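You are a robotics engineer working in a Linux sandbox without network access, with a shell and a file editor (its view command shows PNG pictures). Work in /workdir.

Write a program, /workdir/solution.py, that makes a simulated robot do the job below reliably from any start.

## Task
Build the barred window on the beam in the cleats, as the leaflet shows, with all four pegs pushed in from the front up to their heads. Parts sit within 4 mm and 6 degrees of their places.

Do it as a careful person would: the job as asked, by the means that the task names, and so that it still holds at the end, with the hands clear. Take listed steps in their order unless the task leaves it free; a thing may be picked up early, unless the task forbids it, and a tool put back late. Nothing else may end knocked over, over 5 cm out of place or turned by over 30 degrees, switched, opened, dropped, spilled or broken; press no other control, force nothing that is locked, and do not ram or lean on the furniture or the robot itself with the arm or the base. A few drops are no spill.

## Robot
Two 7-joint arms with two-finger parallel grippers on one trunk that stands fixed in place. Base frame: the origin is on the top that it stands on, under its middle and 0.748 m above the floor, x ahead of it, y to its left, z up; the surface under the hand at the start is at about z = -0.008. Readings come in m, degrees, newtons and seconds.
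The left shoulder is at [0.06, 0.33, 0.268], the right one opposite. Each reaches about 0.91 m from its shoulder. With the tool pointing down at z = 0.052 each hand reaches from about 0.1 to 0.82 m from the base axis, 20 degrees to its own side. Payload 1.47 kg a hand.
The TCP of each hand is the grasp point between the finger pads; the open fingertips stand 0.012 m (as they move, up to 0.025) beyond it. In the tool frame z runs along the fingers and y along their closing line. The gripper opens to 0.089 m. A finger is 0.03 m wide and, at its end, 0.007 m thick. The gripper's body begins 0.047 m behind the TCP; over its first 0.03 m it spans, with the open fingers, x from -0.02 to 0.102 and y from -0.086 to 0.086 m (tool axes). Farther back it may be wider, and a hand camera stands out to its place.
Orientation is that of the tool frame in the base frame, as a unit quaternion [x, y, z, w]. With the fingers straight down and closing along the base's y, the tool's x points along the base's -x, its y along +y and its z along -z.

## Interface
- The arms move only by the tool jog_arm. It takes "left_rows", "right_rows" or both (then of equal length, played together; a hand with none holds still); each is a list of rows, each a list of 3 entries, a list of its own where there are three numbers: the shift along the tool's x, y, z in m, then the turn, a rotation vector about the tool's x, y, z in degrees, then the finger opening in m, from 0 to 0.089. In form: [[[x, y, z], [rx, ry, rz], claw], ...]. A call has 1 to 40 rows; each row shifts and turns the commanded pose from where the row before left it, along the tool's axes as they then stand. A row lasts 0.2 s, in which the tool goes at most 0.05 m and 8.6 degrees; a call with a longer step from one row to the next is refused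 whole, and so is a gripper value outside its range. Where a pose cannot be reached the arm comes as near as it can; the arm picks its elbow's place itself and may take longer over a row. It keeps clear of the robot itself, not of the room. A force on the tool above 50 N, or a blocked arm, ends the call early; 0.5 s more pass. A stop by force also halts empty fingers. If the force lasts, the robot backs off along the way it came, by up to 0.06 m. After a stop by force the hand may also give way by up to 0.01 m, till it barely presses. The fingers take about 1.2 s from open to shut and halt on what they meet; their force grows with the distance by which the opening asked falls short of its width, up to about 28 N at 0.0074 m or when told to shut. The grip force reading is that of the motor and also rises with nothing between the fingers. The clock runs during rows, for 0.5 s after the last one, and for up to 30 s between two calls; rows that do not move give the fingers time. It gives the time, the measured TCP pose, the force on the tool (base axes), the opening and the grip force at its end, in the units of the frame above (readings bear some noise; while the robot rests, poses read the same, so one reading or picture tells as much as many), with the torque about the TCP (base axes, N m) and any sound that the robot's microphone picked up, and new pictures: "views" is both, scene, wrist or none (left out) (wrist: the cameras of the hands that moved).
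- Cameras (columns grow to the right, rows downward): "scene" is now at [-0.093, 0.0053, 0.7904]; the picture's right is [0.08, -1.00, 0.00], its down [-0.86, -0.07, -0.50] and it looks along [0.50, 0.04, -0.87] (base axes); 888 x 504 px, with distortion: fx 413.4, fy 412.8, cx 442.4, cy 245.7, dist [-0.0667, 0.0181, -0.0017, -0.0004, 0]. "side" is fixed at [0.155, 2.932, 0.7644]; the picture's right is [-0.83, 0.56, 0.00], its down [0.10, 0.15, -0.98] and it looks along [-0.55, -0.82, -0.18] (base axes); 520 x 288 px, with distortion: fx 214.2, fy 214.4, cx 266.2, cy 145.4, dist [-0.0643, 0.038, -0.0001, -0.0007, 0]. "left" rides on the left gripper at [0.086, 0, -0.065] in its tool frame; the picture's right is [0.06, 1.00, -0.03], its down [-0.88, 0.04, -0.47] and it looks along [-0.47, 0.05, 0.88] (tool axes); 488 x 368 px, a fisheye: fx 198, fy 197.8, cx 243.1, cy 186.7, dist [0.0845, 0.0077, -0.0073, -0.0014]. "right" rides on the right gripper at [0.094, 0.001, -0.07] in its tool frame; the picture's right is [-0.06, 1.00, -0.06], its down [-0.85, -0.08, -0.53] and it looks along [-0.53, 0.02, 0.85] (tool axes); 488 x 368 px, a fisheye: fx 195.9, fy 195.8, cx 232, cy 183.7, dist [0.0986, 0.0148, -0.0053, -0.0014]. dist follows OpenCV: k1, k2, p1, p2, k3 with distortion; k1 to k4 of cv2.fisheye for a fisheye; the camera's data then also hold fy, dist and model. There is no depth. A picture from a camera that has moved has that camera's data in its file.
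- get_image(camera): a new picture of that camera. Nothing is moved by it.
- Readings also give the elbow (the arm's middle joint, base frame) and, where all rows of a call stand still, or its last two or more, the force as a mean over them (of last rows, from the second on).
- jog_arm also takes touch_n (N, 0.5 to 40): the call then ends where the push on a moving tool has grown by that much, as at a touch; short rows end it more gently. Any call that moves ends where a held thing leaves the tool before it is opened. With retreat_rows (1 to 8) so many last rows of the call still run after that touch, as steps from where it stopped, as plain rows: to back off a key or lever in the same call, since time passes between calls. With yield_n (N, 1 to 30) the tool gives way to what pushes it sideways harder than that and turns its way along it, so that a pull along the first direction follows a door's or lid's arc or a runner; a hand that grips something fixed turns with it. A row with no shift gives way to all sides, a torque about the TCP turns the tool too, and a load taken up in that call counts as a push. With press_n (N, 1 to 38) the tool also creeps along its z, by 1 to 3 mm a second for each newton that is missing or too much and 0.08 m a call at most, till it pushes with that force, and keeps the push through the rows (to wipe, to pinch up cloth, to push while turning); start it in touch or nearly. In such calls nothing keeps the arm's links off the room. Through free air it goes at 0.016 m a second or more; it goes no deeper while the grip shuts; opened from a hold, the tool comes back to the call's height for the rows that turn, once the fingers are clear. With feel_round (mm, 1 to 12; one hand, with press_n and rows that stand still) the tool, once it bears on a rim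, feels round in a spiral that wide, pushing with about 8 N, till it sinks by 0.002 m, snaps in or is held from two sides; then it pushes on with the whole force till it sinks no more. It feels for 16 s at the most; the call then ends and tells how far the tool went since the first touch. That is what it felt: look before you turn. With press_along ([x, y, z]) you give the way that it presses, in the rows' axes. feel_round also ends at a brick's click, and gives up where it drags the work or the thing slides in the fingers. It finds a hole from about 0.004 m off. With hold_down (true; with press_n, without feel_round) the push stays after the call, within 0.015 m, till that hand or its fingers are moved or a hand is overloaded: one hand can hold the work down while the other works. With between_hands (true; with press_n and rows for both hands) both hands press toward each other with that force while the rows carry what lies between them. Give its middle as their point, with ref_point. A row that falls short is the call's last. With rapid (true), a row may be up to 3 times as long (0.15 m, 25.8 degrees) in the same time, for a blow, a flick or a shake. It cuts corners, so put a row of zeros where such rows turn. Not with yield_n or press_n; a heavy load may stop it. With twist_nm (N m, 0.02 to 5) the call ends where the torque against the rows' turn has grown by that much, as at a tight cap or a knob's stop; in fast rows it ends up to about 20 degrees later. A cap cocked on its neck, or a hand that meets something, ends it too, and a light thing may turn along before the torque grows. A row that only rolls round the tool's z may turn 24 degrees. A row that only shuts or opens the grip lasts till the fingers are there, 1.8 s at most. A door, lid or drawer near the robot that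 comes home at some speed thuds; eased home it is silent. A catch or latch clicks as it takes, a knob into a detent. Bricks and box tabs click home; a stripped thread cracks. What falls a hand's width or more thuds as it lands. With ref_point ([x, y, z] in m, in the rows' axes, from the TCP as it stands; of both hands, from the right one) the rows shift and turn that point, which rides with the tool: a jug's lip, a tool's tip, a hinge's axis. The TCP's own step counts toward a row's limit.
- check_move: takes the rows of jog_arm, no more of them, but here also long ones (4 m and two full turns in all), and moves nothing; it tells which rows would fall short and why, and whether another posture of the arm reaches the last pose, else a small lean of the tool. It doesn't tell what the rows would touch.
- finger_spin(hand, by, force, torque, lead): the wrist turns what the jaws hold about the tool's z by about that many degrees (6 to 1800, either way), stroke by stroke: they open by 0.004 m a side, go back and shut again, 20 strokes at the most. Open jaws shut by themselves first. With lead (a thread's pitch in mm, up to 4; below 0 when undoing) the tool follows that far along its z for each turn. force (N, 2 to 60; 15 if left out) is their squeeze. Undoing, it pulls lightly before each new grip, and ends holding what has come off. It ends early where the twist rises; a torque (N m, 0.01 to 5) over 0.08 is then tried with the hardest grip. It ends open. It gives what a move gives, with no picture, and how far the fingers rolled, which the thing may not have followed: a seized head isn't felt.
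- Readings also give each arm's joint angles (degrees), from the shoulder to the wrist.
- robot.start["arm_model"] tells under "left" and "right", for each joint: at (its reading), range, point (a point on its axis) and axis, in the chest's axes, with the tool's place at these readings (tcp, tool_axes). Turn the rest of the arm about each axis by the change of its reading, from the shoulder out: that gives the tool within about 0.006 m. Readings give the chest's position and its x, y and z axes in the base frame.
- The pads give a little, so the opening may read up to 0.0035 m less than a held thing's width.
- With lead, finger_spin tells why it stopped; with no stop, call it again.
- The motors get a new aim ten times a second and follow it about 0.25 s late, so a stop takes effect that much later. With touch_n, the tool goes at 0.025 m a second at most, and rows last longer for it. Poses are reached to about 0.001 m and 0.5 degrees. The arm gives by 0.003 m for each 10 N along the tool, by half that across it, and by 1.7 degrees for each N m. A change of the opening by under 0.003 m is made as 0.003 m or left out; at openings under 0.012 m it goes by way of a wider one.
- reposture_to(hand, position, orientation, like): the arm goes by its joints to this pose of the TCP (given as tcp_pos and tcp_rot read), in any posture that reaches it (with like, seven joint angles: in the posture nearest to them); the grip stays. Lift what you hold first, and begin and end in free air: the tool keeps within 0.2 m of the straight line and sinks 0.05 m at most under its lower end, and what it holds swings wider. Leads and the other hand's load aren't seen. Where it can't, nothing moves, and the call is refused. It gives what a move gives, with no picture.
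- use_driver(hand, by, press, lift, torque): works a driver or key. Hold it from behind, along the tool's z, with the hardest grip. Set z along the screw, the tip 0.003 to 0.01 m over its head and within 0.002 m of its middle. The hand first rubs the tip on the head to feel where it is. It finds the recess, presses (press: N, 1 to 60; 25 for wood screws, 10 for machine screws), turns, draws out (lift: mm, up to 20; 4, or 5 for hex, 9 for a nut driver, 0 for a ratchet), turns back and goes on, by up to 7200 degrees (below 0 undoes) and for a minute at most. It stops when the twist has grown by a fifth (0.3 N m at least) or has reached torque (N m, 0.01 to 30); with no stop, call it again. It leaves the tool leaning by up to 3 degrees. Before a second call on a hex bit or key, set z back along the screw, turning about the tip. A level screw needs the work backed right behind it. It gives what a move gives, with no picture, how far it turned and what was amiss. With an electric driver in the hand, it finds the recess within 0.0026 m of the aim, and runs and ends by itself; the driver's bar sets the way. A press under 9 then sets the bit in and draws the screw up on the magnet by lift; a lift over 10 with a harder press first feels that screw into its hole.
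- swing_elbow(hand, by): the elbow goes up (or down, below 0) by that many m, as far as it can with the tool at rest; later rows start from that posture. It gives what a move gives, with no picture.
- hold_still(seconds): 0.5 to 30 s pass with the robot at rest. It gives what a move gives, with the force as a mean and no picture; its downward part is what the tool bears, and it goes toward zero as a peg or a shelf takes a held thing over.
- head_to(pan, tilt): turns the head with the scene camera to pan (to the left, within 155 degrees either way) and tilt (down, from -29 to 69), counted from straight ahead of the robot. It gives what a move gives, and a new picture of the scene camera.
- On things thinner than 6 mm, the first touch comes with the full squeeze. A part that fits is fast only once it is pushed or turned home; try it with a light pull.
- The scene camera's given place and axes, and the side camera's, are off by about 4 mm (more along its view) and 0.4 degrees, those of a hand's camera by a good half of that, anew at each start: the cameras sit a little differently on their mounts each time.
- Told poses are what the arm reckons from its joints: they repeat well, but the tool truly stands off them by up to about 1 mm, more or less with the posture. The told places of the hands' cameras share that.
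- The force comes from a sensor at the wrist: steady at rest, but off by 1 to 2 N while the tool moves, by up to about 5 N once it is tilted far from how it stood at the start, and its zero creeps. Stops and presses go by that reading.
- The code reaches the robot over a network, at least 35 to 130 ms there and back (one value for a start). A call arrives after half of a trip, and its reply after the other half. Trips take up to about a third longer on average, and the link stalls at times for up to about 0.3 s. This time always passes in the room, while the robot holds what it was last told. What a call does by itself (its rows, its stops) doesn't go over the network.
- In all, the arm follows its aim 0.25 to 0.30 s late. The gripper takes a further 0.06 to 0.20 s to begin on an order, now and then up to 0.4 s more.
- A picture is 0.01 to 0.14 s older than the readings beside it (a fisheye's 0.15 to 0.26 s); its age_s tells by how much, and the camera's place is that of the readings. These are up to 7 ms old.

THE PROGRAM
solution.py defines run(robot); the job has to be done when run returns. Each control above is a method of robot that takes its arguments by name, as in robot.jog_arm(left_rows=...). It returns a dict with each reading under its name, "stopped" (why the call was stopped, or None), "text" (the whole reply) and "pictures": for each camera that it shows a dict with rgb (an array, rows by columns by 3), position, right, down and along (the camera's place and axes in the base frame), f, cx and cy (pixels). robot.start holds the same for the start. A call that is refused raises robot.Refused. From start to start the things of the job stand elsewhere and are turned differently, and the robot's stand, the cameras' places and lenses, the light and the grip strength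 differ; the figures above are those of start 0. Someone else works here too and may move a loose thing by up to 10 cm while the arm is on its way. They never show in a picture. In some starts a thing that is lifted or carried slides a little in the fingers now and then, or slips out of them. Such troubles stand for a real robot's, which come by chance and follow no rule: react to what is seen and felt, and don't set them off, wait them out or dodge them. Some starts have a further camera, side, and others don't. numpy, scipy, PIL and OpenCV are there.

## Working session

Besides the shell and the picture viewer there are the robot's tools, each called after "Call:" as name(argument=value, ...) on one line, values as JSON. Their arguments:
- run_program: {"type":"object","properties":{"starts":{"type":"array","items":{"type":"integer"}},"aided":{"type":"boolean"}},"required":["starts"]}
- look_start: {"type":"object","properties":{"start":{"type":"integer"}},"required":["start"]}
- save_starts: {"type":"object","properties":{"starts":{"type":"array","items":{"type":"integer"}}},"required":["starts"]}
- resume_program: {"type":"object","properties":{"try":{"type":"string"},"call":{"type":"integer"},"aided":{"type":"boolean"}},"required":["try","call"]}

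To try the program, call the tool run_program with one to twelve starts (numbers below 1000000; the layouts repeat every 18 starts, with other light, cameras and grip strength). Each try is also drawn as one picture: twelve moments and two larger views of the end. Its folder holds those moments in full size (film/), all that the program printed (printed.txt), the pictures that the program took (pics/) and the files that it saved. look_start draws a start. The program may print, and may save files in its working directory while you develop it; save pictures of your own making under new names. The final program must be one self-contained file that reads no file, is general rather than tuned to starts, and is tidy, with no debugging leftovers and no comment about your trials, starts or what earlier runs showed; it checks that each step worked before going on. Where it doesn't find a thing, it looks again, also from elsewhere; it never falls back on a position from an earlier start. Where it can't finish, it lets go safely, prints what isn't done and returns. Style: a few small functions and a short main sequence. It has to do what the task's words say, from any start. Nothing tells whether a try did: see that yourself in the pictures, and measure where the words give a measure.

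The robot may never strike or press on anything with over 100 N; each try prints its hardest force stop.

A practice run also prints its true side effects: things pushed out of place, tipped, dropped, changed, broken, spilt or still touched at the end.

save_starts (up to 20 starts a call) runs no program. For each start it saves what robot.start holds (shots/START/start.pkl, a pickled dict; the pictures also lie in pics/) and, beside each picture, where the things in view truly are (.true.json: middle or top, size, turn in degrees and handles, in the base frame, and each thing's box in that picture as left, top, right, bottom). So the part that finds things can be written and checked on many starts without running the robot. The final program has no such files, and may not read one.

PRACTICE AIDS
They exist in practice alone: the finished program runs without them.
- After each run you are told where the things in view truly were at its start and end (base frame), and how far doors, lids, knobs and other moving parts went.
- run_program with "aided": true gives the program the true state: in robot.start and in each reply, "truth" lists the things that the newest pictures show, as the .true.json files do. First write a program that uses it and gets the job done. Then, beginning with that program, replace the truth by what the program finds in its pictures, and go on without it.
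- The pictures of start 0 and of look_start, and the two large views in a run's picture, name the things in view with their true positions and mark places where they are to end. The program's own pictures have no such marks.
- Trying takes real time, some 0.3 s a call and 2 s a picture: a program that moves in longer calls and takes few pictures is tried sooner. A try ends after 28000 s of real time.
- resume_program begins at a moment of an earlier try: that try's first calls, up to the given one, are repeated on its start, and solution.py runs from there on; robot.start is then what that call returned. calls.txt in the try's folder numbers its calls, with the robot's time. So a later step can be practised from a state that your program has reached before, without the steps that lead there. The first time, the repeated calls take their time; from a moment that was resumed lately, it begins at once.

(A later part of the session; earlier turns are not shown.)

```bash
cd /workdir && cat src/c_shapes.py src/d_vision.py
```

```text
# ---------------------------------------------------------------- the kit
# An edge sample is a row of: point, tangent, the normals of its two faces, and a radius. With a radius,
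# the point lies on the axis of a round thing and stands for that thing's outline.

def samples(points, tangents, face_a, face_b, radius=0.0):
    columns = np.broadcast_arrays(points, tangents, face_a, face_b)
    return np.column_stack([*columns, np.broadcast_to(radius, len(points))])


def line(a, b, face_a, face_b, radius=0.0):
    a, b = np.array(a, float), np.array(b, float)
    count = int(np.sqrt(np.linalg.norm(b - a)) * 30) + 1
    return samples(a + (np.arange(count)[:, None] + 0.5) / count * (b - a), unit(b - a), face_a, face_b, radius)


def block_edges(solid):
    centre, _, half = box_parts(solid)
    rows = []
    for (u, v, w), i, j in product([(X, Y, Z), (Y, Z, X), (Z, X, Y)], SIDES, SIDES):
        middle = centre + half * (i * v + j * w)
        rows.append(line(middle - half * u, middle + half * u, i * v, j * w))
    return np.vstack(rows)


def rod_edges(a, b, radius):
    return np.vstack([line(a, b, 0 * X, 0 * X, side * radius) for side in SIDES])


def ring_edges(centre, normal, radius, hole=True, count=10):
    angles = (np.arange(count)[:, None] + 0.5) * 2 * np.pi / count
    radial = np.cos(angles) * X + np.sin(angles) * np.cross(normal, X)
    return samples(centre + radius * radial, np.cross(normal, radial), normal, normal if hole else radial)


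def oblong_edges(centre, normal, x, y):
    corners = [centre + i * x * X + j * y * Y for i, j in ((1, 1), (-1, 1), (-1, -1), (1, -1))]
    return np.vstack([line(a, b, normal, normal) for a, b in zip(corners, corners[1:] + corners[:1])])


SIDES = (-1, 1)
BAR_X = 0.043 * (np.arange(6) - 2.5)
POST_X = 0.165


def beam_shape(half, face, back):
    """A beam with its holes in the face at this height."""
    solid, out = box((-half, half), (-0.025, 0.025), (face, back)), np.sign(face - back) * Z
    edges = [block_edges(solid)] + [ring_edges(x * X + face * Z, out, 0.006) for x in BAR_X]
    edges += [oblong_edges(i * POST_X * X + face * Z, out, 0.0127, 0.0087) for i in SIDES]
    edges += [ring_edges(i * POST_X * X + j * 0.025 * Y + face * Z - 0.016 * out, j * Y, 0.0042)
              for i, j in product(SIDES, SIDES)]
    return edges, [solid]


def post_shape():
    solids = [box((-0.018, 0.018), (-0.025, 0.025), (-0.075, 0.075))]
    solids += [box((-0.0125, 0.0125), (-0.0085, 0.0085), (k * 0.075, k * 0.105)) for k in SIDES]
    edges = [block_edges(solids[0])] + [oblong_edges(k * 0.105 * Z, k * Z, 0.0103, 0.0063) for k in SIDES]
    edges += [line((i * 0.0125, j * 0.0085, k * 0.076), (i * 0.0125, j * 0.0085, k * 0.101), i * X, j * Y)
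              for i, j, k in product(SIDES, repeat=3)]
    edges += [ring_edges(j * 0.0085 * Y + k * 0.091 * Z, j * Y, 0.0044, count=6) for j, k in product(SIDES, SIDES)]
    return edges, solids


def bar_shape():
    edges = [rod_edges(0 * Z, k * 0.092 * Z, 0.006) for k in SIDES]
    edges += [ring_edges(k * 0.096 * Z, k * Z, 0.004, hole=False, count=16) for k in SIDES]
    return edges, [box((-0.006, 0.006), (-0.006, 0.006), (-0.096, 0.096))]


def collar_shape():
    edges = [rod_edges(-0.022 * Z, 0.022 * Z, 0.01)]
    edges += [ring_edges(k * 0.022 * Z, k * Z, 0.01, hole=False, count=14) for k in SIDES]
    edges += [ring_edges(k * 0.022 * Z, k * Z, 0.007, count=6) for k in SIDES]
    return edges, [box((-0.01, 0.01), (-0.01, 0.01), (-0.022, 0.022))]


def strap_shape():
    solid = box((-0.128, 0.128), (-0.0125, 0.0125), (-0.003, 0.003))
    return [block_edges(solid)] + [ring_edges(x * X + k * 0.003 * Z, k * Z, 0.0068)
                                   for x, k in product(BAR_X, SIDES)], [solid]


def peg_shape():
    solids = [box(*[(-0.008, 0.008)] * 3), box((-0.004, 0.004), (0.008, 0.056), (-0.004, 0.004))]
    shaft = [rod_edges(a * Y, b * Y, radius) for a, b, radius in (
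        (0.009, 0.028, 0.004), (0.028, 0.046, 0.004), (0.0485, 0.0495, 0.0035), (0.0525, 0.0535, 0.0024))]
    return [block_edges(solids[0]), *shaft, ring_edges(0.056 * Y, Y, 0.0015, hole=False)], solids


SHAPES = {kind: (np.vstack(edges), np.array(solids)) for kind, (edges, solids) in {
    "beam": beam_shape(0.225, 0.04, 0), "top beam": beam_shape(0.205, -0.02, 0.02), "post": post_shape(),
    "bar": bar_shape(), "collar": collar_shape(), "strap": strap_shape(), "peg": peg_shape()}.items()}

UPRIGHT, LYING = np.eye(4), turn(Y, 90)
RESTS = {"post": [UPRIGHT, LYING, LYING @ turn(Z, 90)], "bar": [UPRIGHT, LYING], "collar": [UPRIGHT, LYING, LYING],
         "strap": [UPRIGHT], "top beam": [UPRIGHT], "peg": [turn(Z, 90)]}
TINTS = {  # log of brightness, of red over green and of green over blue, against the bench
    "post": (-0.2, 0.2, 0.15), "top beam": (-0.1, 0.17, 0.15), "bar": (0, -0.14, -0.12), "collar": (-1, -0.1, -0.18),
    "strap": (-0.8, -0.12, -0.2), "peg": (0.4, -0.03, 0.2)}

FLOORS = np.array([box((-1.5, 1.5), (-1, 1), (-0.1, -0.009)), box((-0.437, 0.437), (-0.126, 0.2), (-0.05, 0))])
FURNITURE = np.array(
    [*FLOORS,                                                                                 # bench and board
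     box((-1.5, 1.5), (0.48, 0.6), (0, 1)), box((0.785, 0.9), (-1, 1), (0, 1)),               # walls
     box((-0.415, -0.288), (-0.095, 0.095), (0, 0.04)),                                       # bar rack
     box((0.287, 0.422), (0.053, 0.113), (0, 0.028)),                                         # post rack
     box((-0.11, 0.11), (-0.077, -0.067), (0, 0.004))]                                        # peg rail
    + [box((i * 0.205, i * 0.238), (-0.039, 0.039), (0, 0.03)) for i in SIDES]                # cleats
    + [box((i * x, i * (x + 0.01)), (0.147, 0.183), (0, 0.014))                               # strap rests
       for i, x in product(SIDES, (0.061, 0.23))]
    + [box((x - 0.004, x + 0.004), (y - 0.004, y + 0.004), (0, 0.014))                        # collar pins
       for x, y in product((0.315, 0.385), (-0.015, -0.08))])


def leaflet(middle, half):
    return shift(middle, 0.24) @ turn(X, -27) @ box((-half, half), (0, 0.2), (0, 0.32))[None]


class Part:
    """A part of the kit, at the kit's scale, where it is believed to be."""

    def __init__(self, kind, at, scale):
        self.kind, self.pose, self.scale = kind, at, scale

    @property
    def centre(self):
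        return self.pose[:3, 3]

    @property
    def edges(self):
        return SHAPES[self.kind][0] * np.r_[[self.scale] * 3, [1] * 9, self.scale]

    @property
    def solids(self):
        return np.diag([self.scale] * 3 + [1]) @ SHAPES[self.kind][1]

    @property
    def corners(self):
        return carry(self.solids, CORNERS).reshape(-1, 3)

    def spine(self, count):
        """Points along the middle of the part."""
        spans = np.ptp(self.corners, axis=0)
        return np.linspace(self.corners.min(0), self.corners.max(0), 2 * count + 1)[1::2] * (spans == spans.max())

    def moved(self, to):
        return Part(self.kind, to, self.scale)

    def boxes(self):
        return self.pose @ self.solids

    def cores(self):
        """Boxes just inside the part, which hide what lies behind it."""
        slim = 0.65 if self.kind in ("bar", "collar", "peg") else 0.9
        half = box_parts(self.solids)[2]
        return self.boxes() * np.pad(np.where(half > 0.02, 1 - 0.001 / half, slim), ((0, 0), (0, 1)),
                                     constant_values=1)[:, None]


# ---------------------------------------------------------------- seeing

TINT_SPREAD = np.array([0.4, 0.06, 0.2])
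NEAR, FAR = (3, 2, 1.5, 1.5), (6, 4, 3, 2, 1.5, 1.5)  # pixels within which edges are paired, round by round
BREEDING = (  # survivors, children of each, their scatter in m, edge map, edge samples
    (1000, 1, 0, 0, 24), (300, 10, 0.008, 0, 40), (120, 20, 0.007, 0, 60), (60, 30, 0.006, 0, 80),
    (30, 40, 0.005, 0, 100), (20, 50, 0.003, 0, 150), (10, 60, 0.0015, 1, 300))


class View:
    """A picture of a hand camera, with the boxes of the hands that stand in it."""

    def __init__(self, picture, arm, hands):
        self.picture, self.arm, self.hands = picture, arm, hands
        self.told = camera_pose(picture)
        smooth = cv2.GaussianBlur(picture["rgb"].astype(np.float32), (0, 0), 0.7)
        self.image = smooth + 1.5 * cv2.GaussianBlur(smooth - smooth.mean(2, keepdims=True), (0, 0), 0.7)
        tints = np.log(smooth + 4) @ np.float32([[1 / 3, 1, 0], [1 / 3, -1, 1], [1 / 3, 0, -1]])
        self.tints = tints - np.median(tints[20:-140:4, 60:-60:4], (0, 1))

    @property
    def eye(self):
        return self.told @ twist(self.arm.camera_error)

    def pixels(self, local):
        """Where points given in the camera's frame appear, and whether they are in the picture."""
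        lens, (k1, k2, k3, k4) = self.picture, map(float, self.picture["dist"])
        off_axis = np.sqrt(local[..., 0] ** 2 + local[..., 1] ** 2) + 1e-9
        angle = np.arctan2(off_axis, local[..., 2])
        square = angle * angle
        gain = angle * (1 + square * (k1 + square * (k2 + square * (k3 + square * k4)))) / off_axis
        u, v = lens["f"] * gain * local[..., 0] + lens["cx"], lens["fy"] * gain * local[..., 1] + lens["cy"]
        rows, columns = self.image.shape[:2]
        return np.stack([u, v], -1), (angle < 1.12) & (u > 4) & (v > 4) & (u < columns - 5) & (v < rows - 5)

    def project(self, points):
        return self.pixels(carry(inverse(self.eye), points))

    @cached_property
    def edge_maps(self):
        """How well an edge of each of eight directions stands out near each pixel: coarse, then fine."""
        dx, dy = (cv2.Sobel(self.image, -1, k, 1 - k, ksize=1) for k in (1, 0))
        light = cv2.blur(self.image.mean(2), (7, 7)) + 15
        xx, xy, yy = (dx * dx).sum(2), (dx * dy).sum(2), (dy * dy).sum(2)
        strength, doubled = np.clip(np.sqrt(xx + yy) / light / 0.3 - 0.25, 0, 1), np.arctan2(-2 * xy, yy - xx)
        maps = np.dstack([strength * np.clip(2 * np.cos(doubled - k * np.pi / 4) - 0.8, 0, 1) for k in range(8)])
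        near = [cv2.GaussianBlur(cv2.dilate(maps, np.ones((3, 3))), (0, 0), 2), cv2.GaussianBlur(maps, (0, 0), 0.7)]
        return np.array([100 * (level - cv2.blur(level, (25, 25))) for level in near]).astype(np.int8)

    def scores(self, edges, poses, level):
        """How well the edge samples lie on the picture's edges, for many poses."""
        local, edges = (inverse(self.eye) @ poses)[:, :3].astype(np.float32), edges.astype(np.float32)
        points, tangents, face_a, face_b = (
            np.moveaxis(np.moveaxis(local[..., :3], 1, 0) @ edges[:, k:k + 3].T, 0, -1) for k in (0, 3, 6, 9))
        points += local[:, None, :, 3]
        sight = -unit(points)
        facing = np.maximum((face_a * sight).sum(-1), (face_b * sight).sum(-1)) > 0.12
        if edges[:, 12].any():
            points, facing = points + edges[:, 12:] * unit(np.cross(tangents, sight)), facing | (edges[:, 12] != 0)
        uv, inside = self.pixels(points)
        run, seen = self.pixels(points + 0.001 * tangents)[0] - uv, inside & facing
        direction = np.rint(np.arctan2(run[..., 1], run[..., 0]) * (8 / np.pi)).astype(int) & 7
        u, v = (np.rint(uv[..., k] * seen).astype(int) for k in (0, 1))
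        return (self.edge_maps[level][v, u, direction] * seen).sum(1) / (facing.sum(1) + 3) / 100

    def likeness(self, part, poses):
        """How much of the part, in each pose, covers pixels of its own tint rather than the bench's."""
        uv, inside = self.project(carry(poses, part.spine(9)))
        u, v = (np.rint(uv[..., k] * inside).astype(int) for k in (0, 1))
        tint = np.array(TINTS[part.kind])
        return (inside * (1 + np.tanh((self.tints[v, u] - 0.6 * tint) @ (tint / TINT_SPREAD ** 2) / 2)) / 2).mean(-1)

    def sees(self, points, screens):
        return self.project(points)[1] & ~hidden(self.eye[:3, 3], points, np.vstack([self.hands, screens]), 0.01)

    def match(self, part, eye, cores, reach):
        """Pairs the part's visible edge samples with picture edges up to reach pixels off.

        Gives the points, each one's offset in pixels, that offset's slope in space, and the edge's strength.
        """
        edges, own_eye = part.edges, (inverse(part.pose) @ eye)[:3, 3]
        sight = unit(own_eye - edges[:, :3])
        facing = np.maximum((edges[:, 6:9] * sight).sum(1), (edges[:, 9:12] * sight).sum(1)) > 0.12
        points = carry(part.pose, edges[:, :3] + edges[:, 12:] * unit(np.cross(edges[:, 3:6], sight)))
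        uv, inside = self.pixels(carry(inverse(eye), points))
        seen = inside & (facing | (edges[:, 12] != 0)) & ~hidden(eye[:3, 3], points, np.vstack([cores, self.hands]))
        points, uv, tangents = points[seen], uv[seen], edges[seen, 3:6] @ part.pose[:3, :3].T
        if not seen.any():
            return points, np.zeros(0), points, np.zeros(0)
        flow = (self.pixels(carry(inverse(eye), points[:, None] + 1e-5 * np.eye(3)))[0] - uv[:, None]) / 1e-5
        along = unit((tangents[:, None] @ flow)[:, 0])
        across, steps = along[:, ::-1] * (1, -1), np.arange(-reach - 1, reach + 1.1, 0.5)
        lines = uv[:, None] + steps[:, None] * across[:, None]
        colours = sum(cv2.remap(self.image, (lines + k * along[:, None]).astype(np.float32), None, cv2.INTER_CUBIC)
                      for k in (-1, 0, 1)) / 3
        change = np.linalg.norm(colours[:, 2:] - colours[:, :-2], axis=2) / (colours.mean((1, 2))[:, None] + 15)
        before, here, after = change[:, :-2], change[:, 1:-1], change[:, 2:]
        peaks = np.where((here >= before) & (here >= after), np.minimum(here / 0.2, 1.5), 0)
        pick = np.arange(len(uv)), np.argmax(peaks * np.exp(-(steps[2:-2] / reach) ** 2), 1)
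        offsets = steps[2:-2][pick[1]] + ((before - after) / np.minimum(before - 2 * here + after, -1e-6))[pick] / 4
        return points, offsets, (flow @ across[..., None])[..., 0], np.clip(2 * peaks[pick] - 0.4, 0, 1)


def camera_pose(picture):
    return tidy(pose(picture["position"], np.column_stack([picture["right"], picture["down"], picture["along"]])))


def levers(frame, points, slopes):
    """How offsets change when the points are shifted along and turned about the frame's axes."""
    return np.hstack([slopes @ frame[:3, :3], np.cross(points - frame[:3, 3], slopes) @ frame[:3, :3]])


def spread(mm, degrees):
    return np.r_[np.broadcast_to(mm, 3) / 1000, np.radians(np.broadcast_to(degrees, 3))] + 1e-7


def fit(free, views, others=(), reaches=NEAR, calibrate=False, sway=1.0, evidence=0):
    """Moves parts onto the pictures' edges by least squares; gives the share of each one's edges that is seen.

    free lists (part, frame, spread): how far the part may shift along and turn about that frame's axes.
    Each view may be off its told place, the more so with sway. To calibrate is to fit the kit's scale
    and the hand cameras' mounting errors too. A share is taken of at least evidence edge samples.
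    """
    arms = list({view.arm.name: view.arm for view in views}.values()) if calibrate else []
    sigma = np.array([item[2] for item in free] + [sway * spread(0.4, 0.07)] * len(views)
                     + [spread(2.5, 0.3)] * len(arms) + [[0.05 if calibrate else 1e-7] * 6])
    state = np.zeros_like(sigma)
    for k, arm in enumerate(arms, len(free) + len(views)):
        state[k] = arm.camera_error
    first = [(part.pose, part.scale) for part, _, _ in free]
    for reach in reaches:
        cores = np.vstack([part.cores() for part in [item[0] for item in free] + list(others)])
        found = []
        for (i, (part, frame, _)), (j, view) in product(enumerate(free), enumerate(views, len(free))):
            eye = view.eye @ twist(state[j])
            points, offsets, slopes, strengths = view.match(part, eye, cores, reach)
            J = np.zeros((len(points),) + state.shape)
            J[:, i], J[:, j] = levers(frame, points, slopes), -levers(eye, points, slopes)
            J[:, -1, 0] = ((points - part.centre) * slopes).sum(1)
            if calibrate:
                J[:, len(free) + len(views) + arms.index(view.arm)] = J[:, j]
            found.append((J.reshape(len(J), state.size), offsets, strengths, np.full(len(J), i)))
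        J, offsets, strengths, owner = map(np.concatenate, zip(*found))
        misses = offsets
        for _ in range(5):
            weighted = J.T * strengths / (1 + (4 * misses / reach) ** 2) / 0.5 ** 2
            step = np.linalg.solve(weighted @ J + np.diag(sigma.ravel() ** -2),
                                   weighted @ offsets - (state / sigma ** 2).ravel())
            misses = offsets - J @ step
        state += step.reshape(state.shape)
        for (part, frame, _), (at, scale), change in zip(free, first, state):
            part.pose, part.scale = tidy(frame @ twist(change) @ inverse(frame) @ at), scale * (1 + state[-1, 0])
        for k, arm in enumerate(arms, len(free) + len(views)):
            arm.camera_error = state[k].copy()
    hits = strengths * (np.abs(misses) < 0.8)
    return [hits[owner == i].sum() / max((owner == i).sum() + 5, evidence) for i in range(len(free))]


def spot_beam(view, height=0.043, grain=0.0015):
    """The best match in a view for the beam's row of dark holes, as (score, beam)."""
    grid = np.stack(np.meshgrid(np.arange(0.05, 0.7, grain), np.arange(-0.7, 0.7, grain), [height], indexing="ij"), -1)
    uv, inside = view.project(grid[:, :, 0])
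    flat = np.log(np.abs(cv2.remap(view.image[..., 0], uv.astype(np.float32), None, cv2.INTER_LINEAR)) + 8)
    dark = cv2.GaussianBlur(cv2.morphologyEx(flat, cv2.MORPH_BLACKHAT, np.ones((17, 17))), (0, 0), 2.5) * inside
    blobs = np.argwhere((dark == cv2.dilate(dark, np.ones((13, 13)))) & (dark > 0.2))
    blobs = blobs[np.argsort(-dark[tuple(blobs.T)])[:400]]
    run = (blobs[None] - blobs[:, None]) / np.ptp(BAR_X)
    i, j = np.nonzero((np.abs(np.linalg.norm(run, axis=2) * grain - 0.96) < 0.13) & (run[..., 1] < 0))
    if not len(i):
        return 0, None
    middle, run = (blobs[i] + blobs[j]) / 2, run[i, j]

    def shade(xs, y=0.0):
        at = middle[:, None] + np.array(xs)[:, None] * run[:, None] + y * (run[:, ::-1] * (1, -1))[:, None]
        return cv2.remap(flat, at[..., ::-1].astype(np.float32), None, cv2.INTER_LINEAR)

    holes = np.r_[BAR_X, -POST_X, POST_X]
    around = np.min([shade(holes + 0.021), shade(holes - 0.021), shade(holes, 0.016), shade(holes, -0.016)], 0)
    scores = np.clip(around - shade(holes), -0.3, 0.6).mean(1)
    k = np.argmax(scores)
    scale = np.linalg.norm(run[k]) * grain
    at = shift(*(grid[0, 0, 0, :2] + middle[k] * grain), height - 0.04 * scale)
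    return scores[k], Part("beam", at @ turn(Z, np.degrees(np.arctan2(run[k, 1], run[k, 0]))), scale)


def ground(points, solids, highest=0.07):
    """The height of the topmost thing under each point, leaving out things that are higher than that."""
    heights, corners = np.full((1000, 1000), -1, np.float32), carry(solids, CORNERS)
    for solid in sorted(corners[corners[..., 2].max(1) < highest], key=lambda solid: solid[:, 2].max()):
        cv2.fillConvexPoly(heights, cv2.convexHull(np.int32(solid[:, :2] * 400 + 500)), solid[:, 2].max())
    cells = np.clip(np.int32(points * 400 + 500), 0, 999)
    return heights[cells[..., 1], cells[..., 0]]


def resting_poses(part, spots, solids, fallen):
    """Random poses in which a part might stand, lie or lean over these spots; a fallen one also steeply or high up."""
    rests = RANDOM.choice(RESTS[part.kind] + [turn(X, 90), turn(X, 180)] * fallen, len(spots))
    tilts = RANDOM.uniform(-25, 25, len(spots)) * RANDOM.choice([0, 0, 0.25, 1] + [2.5] * fallen, len(spots))
    poses = pose(spots * (1, 1, 0)) @ turn(Z, RANDOM.uniform(0, 360, len(spots))) @ turn(Y, tilts) @ rests
    spine, foot = carry(poses, part.spine(21)), carry(poses, part.corners)[..., 2].min(1)
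    under = np.where(RANDOM.random((len(spots), 1)) < 0.2 * fallen, ground(spine, solids, 0.25), ground(spine, solids))
    poses[:, 2, 3] = (under - spine[..., 2]).max(1) + spine[..., 2].min(1) - foot
    return poses


def best_views(views, points, screens, count):
    """Weights of the nearest views that show each point."""
    weights = np.array([view.sees(points, screens) / (0.6 + (np.linalg.norm(points - view.eye[:3, 3], axis=1) / 0.4) ** 2)
                        for view in views])
    return weights * (np.argsort(np.argsort(-weights, 0), 0) < count)


def search(part, poses, views, solids):
    """Breeds the guessed poses of a part toward those that the views support; gives the best distinct ones."""
    extent = part.corners.max(0)
    scatter = np.r_[1 + 30 * extent, 1 / np.sqrt((extent ** 2).sum() - extent ** 2)]
    for survivors, children, noise, level, count in BREEDING:
        shape = len(poses), children, 6
        steps = RANDOM.normal(0, noise, shape) * scatter * (RANDOM.random(shape) < 0.4)
        steps[:, 0] = 0
        centres, brood = poses[:, :3, 3], poses[:, None] @ twist(steps)
        edges, totals = RANDOM.permutation(part.edges)[:count], np.zeros(brood.shape[:2])
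        weights = best_views(views, centres, solids if children > 1 else NO_BOXES, 4 + 2 * level)
        for view, weight in zip(views, weights):
            if weight.any():
                tried = brood[weight > 0].reshape(-1, 4, 4)
                scores = view.scores(edges, tried, level) + 0.3 * view.likeness(part, tried)
                totals[weight > 0] += weight[weight > 0, None] * scores.reshape(-1, children)
        order = np.argsort(-totals.max(1) / (weights.sum(0) + 0.5))
        poses = brood[order, totals.argmax(1)[order]]
        cells = np.hstack([np.floor(poses[:, :3, 3] / (0.01 + extent.max() / 10)), np.abs(poses[:, 2, :3]) > 0.7])
        poses = poses[np.sort(np.unique(cells, axis=0, return_index=True)[1])[:2 * survivors]]
        poses = poses[clearance(poses[:, None] @ part.solids, solids, 0.0) > -0.004 - noise][:survivors]
    return [Part(part.kind, at, part.scale) for at in poses]


def confirm(part, views, others, freedom, **options):
    """Fits a part in the views that show it best; tells how sure it is that the part is there."""
    weights = best_views(views, part.centre[None], np.vstack([other.cores() for other in others]), 6)[:, 0]
    views = [view for view, weight in zip(views, weights) if weight]
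    if not views:
        return 0
    support = fit([(part, *freedom)], views, others, **options)[0]
    return support * (0.5 + 0.5 * np.mean([view.likeness(part, part.pose) for view in views]))
```

```bash
cd /workdir && cat src/e_arm.py src/f_site.py src/g_survey.py
```

```text
# ---------------------------------------------------------------- the robot

WIDE = 0.089
DOWN = turn(Y, 180)
MAST = np.array([box((-0.05, 0.05), (-0.05, 0.05), (-0.02, 0.078)), box((-0.03, 0.075), (-0.027, 0.027), (0.078, 0.1)),
                 turn(Y, -8) @ box((-0.04, 0.03), (-0.027, 0.027), (0.1, 0.85))]
                + [box((-0.03, 0.14), (k * 0.262, k * 0.398), (-0.02, 0)) for k in SIDES])
COLUMN = np.array([turn(Z, yaw) @ box((-r, r), (-0.55 * r, 0.55 * r), z) for yaw in (0, 60, 120)
                   for r, z in ((0.062, (-0.27, -0.25)), (0.046, (-0.27, 0)), (0.066, (-0.08, 0.07)))])


def fingertip(opening):
    """How far the fingertips stand beyond the TCP."""
    return np.sqrt(0.055 ** 2 - (opening / 2 - 0.009) ** 2) - 0.03


class Arm:
    """An arm with its gripper and camera: aim is the commanded pose of the tool, pose the measured one."""

    def __init__(self, robot, name):
        start = robot.start
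        self.robot, self.name = robot, name
        self.chain = Chain(start["arm_model"][name], pose(start["chest position"], np.transpose(start["chest axes"])))
        self.column = pose(self.chain.shoulder) @ COLUMN
        self.read(start)
        self.aim, self.claw = self.pose, min(self.opening, WIDE)
        self.mount, self.camera_error = inverse(self.pose) @ camera_pose(start["pictures"][name]), np.zeros(6)
        self.load, self.hold = None, None

    def read(self, reply):
        position, rotation, force, self.opening, joints = (
            reply[f"{self.name}_{key}"] for key in ("tcp_pos", "tcp_rot", "wrist_force", "opening", "joint angles"))
        self.pose = pose(position, Rotation.from_quat(rotation).as_matrix())
        self.force, self.q = np.array(reply.get(f"{self.name}_mean force", force)), np.radians(joints)

    def picture(self):
        picture = self.robot.get_image(camera=self.name)["pictures"][self.name]
        self.pose = camera_pose(picture) @ inverse(self.mount)
        return picture

    def hand(self, opening):
        """Boxes round the hand, in the tool's frame."""
        side, tip = opening / 2, fingertip(opening)
        boxes = [box((-0.022, 0.034), (-0.052, 0.052), (-0.08, -0.047)),
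                 box((-0.039, 0.039), (-0.052, 0.052), (-0.29, -0.08)),
                 box((-0.062, 0.07), (-0.018, 0.018), (-0.125, -0.078)),
                 self.mount @ box((-0.015, 0.015), (-0.015, 0.015), (-0.03, 0.002))]
        for k in SIDES:
            boxes += [box((-x, x), (k * side, k * (side + y)), z) for x, y, z in (
                (0.016, 0.007, (tip - 0.042, tip)), (0.012, 0.013, (tip - 0.042, tip - 0.01)),
                (0.016, 0.026, (tip - 0.058, tip - 0.038)), (0.008, 0.056 - 0.14 * opening, (-0.085, tip - 0.052)))]
        return np.array(boxes)

    def boxes(self, q=None):
        """Boxes round the whole arm with its load, now or in the given postures."""
        q = self.q[None] if q is None else q
        riding = np.vstack([self.hand(self.opening), self.hold @ self.load.solids if self.load else NO_BOXES])
        return np.vstack([self.column, *self.chain.boxes(q), *(self.chain.forward(q)[0][:, None] @ riding)])

    def rows(self, goals):
        steps = inverse(np.vstack([self.aim[None], goals[:-1]])) @ goals
        return [[step[:3, 3].tolist(), np.degrees(rotvec(step)).tolist(), self.claw] for step in steps]

    def move(self, *way, step=0.045, rest=0, **touch):
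        """Takes the tool along a way, then rests for so many rows. Tells whether nothing stopped it."""
        goals = densify([self.aim, *way, *way[-1:] * rest], step)
        for chunk in np.array_split(goals, (len(goals) + 39) // 40):
            reply = self.robot.jog_arm(**{f"{self.name}_rows": self.rows(chunk)}, **touch)
            self.read(reply)
            distance, degrees = (0, 0) if touch and not reply["stopped"] else apart(self.pose, chunk[-1])
            kept_turn = degrees < 1.5 and (not reply["stopped"] or apart(self.aim, chunk[-1])[1] < 0.01)
            self.aim = pose((self.pose if reply["stopped"] or distance > 0.003 else chunk[-1])[:3, 3],
                            (chunk[-1] if kept_turn else self.pose)[:3, :3])
            if reply["stopped"] or distance > 0.02 or degrees > 5:
                return False
        return True

    def glide(self, *way, **options):
        """A move through free air, with one correction if it ends a little off."""
        if not (self.move(*way, **options) and (np.allclose(self.aim, way[-1]) or self.move(way[-1], **options))):
            raise Trouble("the arm was stopped on its way")

    def feel(self, by, force, step=0.003):
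        """Shifts the tool slowly, in one call, till it meets that force. Tells whether it got to the end."""
        return self.move(pose(by) @ self.aim, step=max(step, np.linalg.norm(by) / 39), touch_n=force)

    def push(self, by, force):
        """Shifts the tool as far as that force takes it, then eases off.

        From the first touch it goes step by step, gives way to what pushes it sideways, and wriggles where it sticks.
        """
        way, end, free = unit(by), self.pose[:3, 3] + by, self.force
        self.feel(by, 4, 0.002)
        least, stuck = np.inf, 0
        while stuck < 7 and (to_go := (end - self.pose[:3, 3]) @ way) > 0.001:
            least, stuck = (to_go, 0) if to_go < least - 0.001 else (least, stuck + 1)
            felt = self.force - free
            sideways, ahead = felt - felt @ way * way, min(to_go + 0.001, 0.003, 0.0004 * (force + felt @ way))
            wriggle = Rotation.from_rotvec(2.1 * stuck * way).apply(unit(np.cross(way, X + Z))) * (stuck > 2)
            aside = 0.001 * sideways / max(np.linalg.norm(sideways), 2.5) + 0.002 * wriggle
            if not self.feel(ahead * way + aside, 40, 0.005):
                break
        self.feel((self.pose - self.aim)[:3, 3], 40, 0.005)

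    def grip(self, opening):
        self.claw = float(opening)
        self.move(self.aim)

    def would_reach(self, way):
        """Whether the robot itself finds nothing amiss with a way."""
        reply = self.robot.check_move(**{f"{self.name}_rows": self.rows(np.array(way))})
        return f"{self.name} hand would fall short" not in reply

    def reposture(self, q):
        """Goes by the joints to a posture; tells whether the robot agreed to."""
        goal = self.chain.forward(q[None])[0][0]
        try:
            self.read(self.robot.reposture_to(hand=self.name, position=goal[:3, 3].tolist(), like=np.degrees(q).tolist(),
                                              orientation=Rotation.from_matrix(goal[:3, :3]).as_quat().tolist()))
        except self.robot.Refused:
            return False
        self.aim = goal if apart(goal, self.pose)[0] < 0.005 else self.pose
        if self.aim is not goal:
            raise Trouble("the arm was stopped on its way")
        return True


# ---------------------------------------------------------------- getting about

UNSURVEYED = box((-0.2, 1), (-1, 1), (-0.1, 0.22))[None]


class Site:
    """What is known of the bench: the bottom beam, the loose parts and those built in."""

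    def __init__(self, robot):
        self.arms = [Arm(robot, "left"), Arm(robot, "right")]
        self.beam, self.loose, self.built, self.lost = None, [], [], []
        self.leaflet, self.keep_out = leaflet(0, 0.33), UNSURVEYED

    @property
    def frame(self):
        """Maps the kit's nominal measures in the window's frame to the base frame."""
        return self.beam.pose @ np.diag([self.beam.scale] * 3 + [1])

    def at(self, x, y, z):
        return self.beam.pose @ shift(*np.multiply((x, y, z), self.beam.scale))

    def point(self, x, y, z=0.0):
        return self.at(x, y, z)[:3, 3]

    def parts(self, *without):
        """The parts that are not in a hand."""
        without = [None, *without] + [arm.load for arm in self.arms]
        return [part for part in [self.beam] + self.loose + self.built if part not in without]

    def solids(self, *without):
        """Boxes round what things can rest on."""
        return np.vstack([self.frame @ FURNITURE] + [part.boxes() for part in self.parts(*without)])

    def obstacles(self, *without):
        """Boxes round all that the arms keep clear of."""
        return np.vstack([MAST, self.keep_out] + ([self.solids(*without), self.frame @ self.leaflet] if self.beam else []))

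    def lose(self, part):
        self.loose.remove(part)
        self.lost.append(part)

    def other(self, arm):
        return self.arms[arm is self.arms[0]]

    def nearer(self, point):
        return self.arms[int(point[1] < 0)]

    def view(self, arm):
        picture, other = arm.picture(), self.other(arm)
        bodies = [boxes for each in self.arms for boxes in (each.pose @ each.hand(each.opening), each.column)]
        return View(picture, arm, np.vstack([MAST, *bodies, *other.chain.boxes(other.q[None])]))


def crowding(gaps, ample=0.03):
    """A cost that grows as gaps shrink."""
    return (1 - gaps / ample) ** 2


def raised(arm, ends, postures, height, wander):
    """Poses and postures over the two ends of a way, drawn toward the shoulder where the arm would be stretched."""
    rise = np.maximum(0, height - ends[:, 2:3, 3])
    ends = pose(rise * Z + RANDOM.normal(0, wander, (2, 3))) @ ends
    for _ in range(4):
        q, miss = arm.chain.solve(postures, ends, 10)
        stretched = (q[:, 3:4] < 0.7) & (rise > 0)
        if not stretched.any():
            break
        ends = pose(0.05 * stretched * unit((arm.chain.shoulder - ends[:, :3, 3]) * (1, 1, 0))) @ ends
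    return ends, q, miss.max() < 0.002 and not stretched.any()


def routes(arm, goal, posture, obstacles, wander):
    """Ways that rise, swing over and come down to the goal with the arm and its load clear, best first.

    Where the swing is high above everything, it may go by the joints to the posture given with it.
    """
    riding, found = arm.hand(arm.opening), []
    if arm.load:
        riding = np.vstack([riding] + [pose(-sag * goal[2, :3]) @ arm.hold @ arm.load.solids for sag in (0, 0.02)])
    for height in (0, 0.1, 0.18, 0.26, 0.33, 0.38, 0.44, 0.5):
        ends, q, reached = raised(arm, np.array([arm.aim, goal]), np.array([arm.q, posture]), height, wander)
        swing = np.linspace(*q, int(np.abs(q[1] - q[0]).max() / 0.4) + 2)
        way = [arm.aim, ends[0], *arm.chain.forward(swing)[0][1:-1], ends[1], goal]
        gaps = clearance(densify(way, 0.012, 5)[:, None] @ riding, np.vstack([obstacles, arm.column]))
        if not reached or gaps.min() < min(0.008, gaps[0], gaps[-1]) - 0.001:
            continue
        trails = [(trail, None) for trail in [arm.chain.follow(arm.q, way)] if trail is not None]
        if carry(ends[:, None] @ riding, CORNERS)[..., 2].min() > 0.285:
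            trails.append((np.vstack([arm.q, swing, posture]), q[1]))
        for trail, by_joints in trails:
            links = clearance(arm.chain.boxes(trail), obstacles)
            if links.min() > min(0.005, links[0] - 0.003):
                cost = (1 + 30 * crowding(gaps)).sum() + 100 * crowding(links).max() + 10 * (by_joints is not None)
                found.append((cost + 150 * np.abs(trail[-1] - posture).max() ** 2, way, by_joints))
    return sorted(found, key=lambda route: route[0])


def travel(site, arm, goal, posture, keep_clear=NO_BOXES):
    """Takes the tool through free air to a goal, with the arm in about that posture."""
    if np.allclose(goal, arm.aim):
        return
    obstacles, refusals = np.vstack([site.obstacles(arm.load), site.other(arm).boxes(), keep_clear]), 0
    for wander in (0, 0.02, 0.04, 0.06, 0.08):
        for _, way, by_joints in routes(arm, goal, posture, obstacles, wander)[:3] if refusals < 4 else ():
            refusals += 1
            if by_joints is not None:
                if not arm.would_reach(way[:2]):
                    continue
                arm.glide(way[1])
                way = way[-2:] if arm.reposture(by_joints) else way[1:]
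            if arm.would_reach(way):
                return arm.glide(*way[1:], rest=2)
            if by_joints is not None:
                break
    raise NoWay("there is no free way")


def rate(arm, goals, riding, obstacles, margin):
    """Postures for each goal and their costs, infinite where the arm can't reach or isn't clear by the margin."""
    postures, costs = np.zeros((len(goals), 2, 7)), np.full((len(goals), 2), np.inf)
    gaps = clearance(goals[:, None] @ riding, np.vstack([obstacles, arm.column]))
    free = gaps > margin
    if free.any():
        postures[free], strain = arm.chain.postures(goals[free])
        links = clearance(arm.chain.boxes(postures[free].reshape(-1, 7)), obstacles).reshape(-1, 2)
        costs[free] = np.where(links > 0.008 + margin, strain + crowding(links) + crowding(gaps[free, None]), np.inf)
    return postures, costs


def best_few(costs):
    """The indices of a few cheap goals, each with its better posture."""
    return [(i, costs[i].argmin()) for i in np.argsort(costs.min(1))[:6] if np.isfinite(costs[i].min())]


def go_to_best(site, arm, goals, penalties, keep_clear=NO_BOXES):
    """Takes a hand to the cheapest of many goals, with its elbow well away from the other arm."""
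    other = np.vstack([site.other(arm).boxes(), keep_clear])
    postures, costs = rate(arm, goals, arm.hand(arm.opening), np.vstack([site.obstacles(), other]), 0.015)
    fine = np.isfinite(costs)
    if fine.any():
        costs[fine] += 3 * crowding(clearance(arm.chain.boxes(postures[fine])[:, :2], other, 0.2), 0.2)
    costs += penalties[:, None] + 0.12 * np.abs(postures - arm.q).max(-1)
    for i, j in best_few(costs):
        with suppress(NoWay):
            return travel(site, arm, goals[i], postures[i, j])
    raise NoWay("there is no place for the hand")


def aim_camera(site, arm, target, distance, sights, keep_clear=NO_BOXES):
    """Takes a hand camera to where it sees a point from about that far, along one of the lines of sight."""
    yaw, tilt, aside, factor = RANDOM.uniform((0, -90, -0.8, 0), (360, 45, 0.8, 1), (12000, 4)).T
    turned, gaze = turn(Z, yaw) @ turn(Y, 180 - tilt), turn(Y, -20)[:3, 2]
    eyes = target - distance * (1 + 1.4 * factor[:, None] ** 2) * carry(turned, unit(gaze + aside[:, None, None] * Y))[:, 0]
    goals = np.vstack([arm.aim[None], pose(eyes) @ turned @ pose(-arm.mount[:3, 3])])
    rays = target - (goals @ arm.mount)[:, :3, 3]
    screens = np.vstack([MAST, arm.column, site.other(arm).boxes()] + [part.cores() for part in site.parts()])
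    penalties = (1.5 * np.abs(np.linalg.norm(rays, axis=1) / distance - 1) + 4 * (1 - unit(rays) @ unit(sights).T).min(1)
                 + ((unit(rays)[:, None] @ goals[:, :3, :3])[:, 0] - gaze) ** 2 @ (6, 2.5, 4)
                 + sum(hidden(target + aside, target - rays, screens) for aside in (0.012 * Y, 0 * Y, -0.012 * Y)))
    penalties[0] -= 0.3
    tried = np.r_[0, np.argsort(penalties - 0.7 * RANDOM.gumbel(size=len(goals)))[:900]]
    go_to_best(site, arm, goals[tried], penalties[tried], keep_clear)


def look_at(site, arm, target, distance, *sights):
    """A list with a view of a point along a line of sight in the window's axes; empty if the arm can't get there."""
    with suppress(NoWay):
        aim_camera(site, arm, target, distance, sights @ (site.beam.pose if site.beam else UPRIGHT)[:3, :3].T)
        return [site.view(arm)]
    return []


def stand_aside(site, arm, keep_clear=NO_BOXES):
    side = np.sign(arm.chain.shoulder[1])
    bearing, reach, yaw = np.array(list(product(range(0, 121, 20), (0.3, 0.42, 0.54), range(0, 360, 60)))).T
    goals = pose(arm.chain.shoulder) @ turn(Z, side * bearing) @ pose(np.outer(reach, X) + 0.1 * Z) @ turn(Z, yaw) @ DOWN
    away = np.linalg.norm((goals[:, :3, 3] - site.beam.centre)[:, :2], axis=1)
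    go_to_best(site, arm, goals, 6 * np.maximum(0, 0.5 - away), keep_clear)


def make_room(site, arm, needed=NO_BOXES):
    """Takes the other arm aside, clear of the space that this one needs. If this one hems it in, it goes first."""
    try:
        stand_aside(site, site.other(arm), needed)
    except NoWay:
        stand_aside(site, arm)
        stand_aside(site, site.other(arm), needed)


# ---------------------------------------------------------------- finding the parts

KIT = {  # how many there are, and the part of the bench where they are looked for first
    "top beam": (1, (-0.03, 0.03), (0.07, 0.12)), "post": (2, (0.2, 0.65), (-0.2, 0.3)),
    "strap": (2, (-0.22, 0.22), (0.13, 0.2)), "bar": (6, (-0.45, -0.25), (-0.12, 0.12)),
    "collar": (4, (0, 0.55), (-0.33, 0.08)), "peg": (4, (-0.16, 0.16), (-0.13, -0.04))}
RACK = [(x, y, 0.1) for x, y in product((-0.316, -0.386), (-0.065, 0, 0.065))]
OVERVIEW = [((0.42, 0.1), (0.1, 0.3, -1)), ((-0.3, 0.03), (-0.4, 0.2, -1)), ((0.05, 0.08), (0.4, 0.2, -1)),
            ((0.12, -0.2), (0.2, -0.5, -1)), ((-0.3, 0), (0.5, -0.1, -1)), ((0.45, -0.15), (-0.2, -0.4, -1)),
            ((0.22, -0.17), (-0.1, -0.4, -1)), ((0.35, 0.05), (0.6, 0, -1)), ((0.3, 0.08), (-0.6, 0, -1))]
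SURE, LIKELY = 0.55, 0.38


def level(part, mm, degrees):
    """A part's freedom to move along and about the base frame's axes."""
    return pose(part.centre), spread(mm, degrees)


def find_beam(site):
    views = [site.view(arm) for arm in site.arms]
    for y in (0.15, -0.15, 0.35, -0.35, 0, None):
        score, beam = best(map(spot_beam, views))
        if score > 0.45 and fit([(beam, *level(beam, 8, (0, 0, 2)))], views, (), (5, 4, 3, 2, 1.5), True)[0] > 0.55:
            site.beam = beam
            return
        if y is not None:
            views += look_at(site, site.nearer((0, y)), np.array([0.33, y, 0]), 0.4, (0.2, 0, -1))
    raise Trouble("the bottom beam was not found")


def overview(site):
    return sum((look_at(site, site.arms[spot[0] > 0.15], site.point(*spot), 0.36, sight) for spot, sight in OVERVIEW), [])


def close_ups(site):
    """Views of the beam from four sides with each hand."""
    views = []
    for arm, side in zip(site.arms, SIDES):
        make_room(site, arm)
        for x, sight in ((0.05, (0, 0.6, -1)), (0, (0.7, 0, -1)), (-0.05, (0, -0.6, -1)), (0, (-0.7, 0, -1))):
            views += look_at(site, arm, site.point(x * side, -0.03, 0.03), 0.17, sight)
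    return views


def calibrate(site, views):
    fit([(site.beam, *level(site.beam, 8, (0, 0, 2)))], views, site.loose, FAR, calibrate=True)


def find_leaflet(site, views):
    """Finds where along the back of the board the white leaflet stands."""
    xs = np.arange(-0.4, 0.401, 0.01)
    points = carry(site.frame @ shift(y=0.262) @ turn(X, -28), np.array(list(product(xs, [0], np.arange(0.02, 0.2, 0.01)))))
    white, count = 0, 1
    for view in views:
        seen, grey = view.sees(points, NO_BOXES), view.picture["rgb"].min(2)
        u, v = np.rint(view.project(points)[0].T * seen).astype(int)
        white += (seen * grey[v, u] / np.percentile(grey, 98)).reshape(len(xs), -1).sum(1)
        count += seen.reshape(len(xs), -1).sum(1)
    site.leaflet = leaflet(xs[np.convolve(white / count, np.ones(45), "same").argmax()], 0.24)


def locate(site, kind, region, views, fallen=False):
    """Searches a region (a flat box) in the views for one more part of a kind; gives a score and the best guess."""
    def trial(guess):
        score = confirm(guess, views, site.parts(), level(guess, 4, 5), evidence=1.2 * len(part.edges))
        perch = carry(guess.pose, part.corners)[:, 2].min() - site.beam.centre[2]
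        return (score - np.clip(3 * (perch - 0.015), 0, 0.1)) * (clearance(guess.cores()[None], solids)[0] > -0.003), guess

    part, found = Part(kind, None, site.beam.scale), []
    solids = np.vstack([site.solids(), MAST] + [arm.column for arm in site.arms])
    for _ in range(3):
        area = region
        for _ in range(2):
            spots = carry(area, RANDOM.uniform(-1, 1, (18000, 3)) * RANDOM.choice([1, 1, 1, 1, 0.2], (18000, 1)))
            score, guess = best(map(trial, search(part, resting_poses(part, spots, solids, fallen), views, solids)))
            area = pose(guess.centre, 0.03 * np.eye(3)) if guess else region
            found.append((score, guess))
        if best(found)[0] > SURE + 0.15 * fallen:
            break
    log("locate", kind, round(best(found)[0], 2), best(found)[1] and (inverse(site.beam.pose) @ best(found)[1].pose)[:3, 2:].T.ravel().round(3))
    return best(found)


def missing(site, kind):
    return KIT[kind][0] - sum(part.kind == kind for part in site.parts())


def locate_all(site, kinds, views):
    for kind in kinds:
        while missing(site, kind):
            score, part = locate(site, kind, site.frame @ box(*KIT[kind][1:], (0, 0)), views)
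            if score < LIKELY:
                break
            site.loose.append(part)


def survey(site):
    """Finds the beam and the loose parts, and calibrates the hand cameras on the beam."""
    find_beam(site)
    views = overview(site)
    calibrate(site, views)
    find_leaflet(site, views)
    for bar in [Part("bar", site.at(*hole), site.beam.scale) for hole in RACK]:
        if confirm(bar, views, site.parts(), level(bar, (3, 3, 1), 1.5)) > LIKELY:
            site.loose.append(bar)
    locate_all(site, ("top beam", "post"), views)
    site.keep_out = UNSURVEYED if missing(site, "post") or missing(site, "bar") else shift(z=-0.17) @ UNSURVEYED
    views += close_ups(site)
    calibrate(site, views)
    for part in site.loose:
        part.scale = site.beam.scale
        log("again", part.kind, confirm(part, views, site.parts(part), level(part, 3, 2)))
    locate_all(site, KIT, views)
    site.keep_out = NO_BOXES
    site.lost = [Part(kind, site.at(*np.mean(KIT[kind][1:], 1), 0), site.beam.scale)
                 for kind in KIT for _ in range(missing(site, kind))]


def look_round(site, spot, distance):
    """Views of a spot from three sides."""
    sights = turn(Z, RANDOM.uniform(0, 120) + np.arange(0, 360, 120))[:, :3, :3] @ (0.6, 0, -1)
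    make_room(site, site.nearer(spot))
    return sum((look_at(site, site.nearer(spot), spot, distance, sight) for sight in sights), [])


def look_for(site, lost):
    """Looks for a part that has moved or fallen: first round where it was, then all over the bench."""
    near, anywhere = pose(lost.centre, 0.17 * np.eye(3)), site.frame @ box((-0.7, 0.7), (-0.4, 0.35), (0, 0))
    site.keep_out = shift(z=-0.16) @ UNSURVEYED
    views, found = look_round(site, lost.centre * (1, 1, 0), 0.2 + 1.5 * min(lost.corners.max(), 0.12)), []
    for attempt, region in enumerate((near, near, anywhere, anywhere)):
        if attempt == 2:
            views += overview(site)
        score, part = locate(site, lost.kind, region, views, fallen=True)
        if score > 0.22:
            views += look_round(site, part.centre, 0.13 + 0.5 * part.corners.max())
            found.append(locate(site, lost.kind, pose(part.centre, 0.04 * np.eye(3)), views, fallen=True))
        if best(found)[0] > SURE - 0.1 * (lost.kind == "peg"):
            break
    site.keep_out, (score, part) = NO_BOXES, best(found)
    dump(views, [part] if part else [], "l")
    if score > LIKELY:
        site.lost.remove(lost)
        site.loose.append(part)
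        while clearance(part.cores()[None], site.frame @ site.leaflet)[0] < 0:
            site.leaflet = shift(y=0.003) @ site.leaflet @ np.diag([0.99, 1, 1, 1])
```

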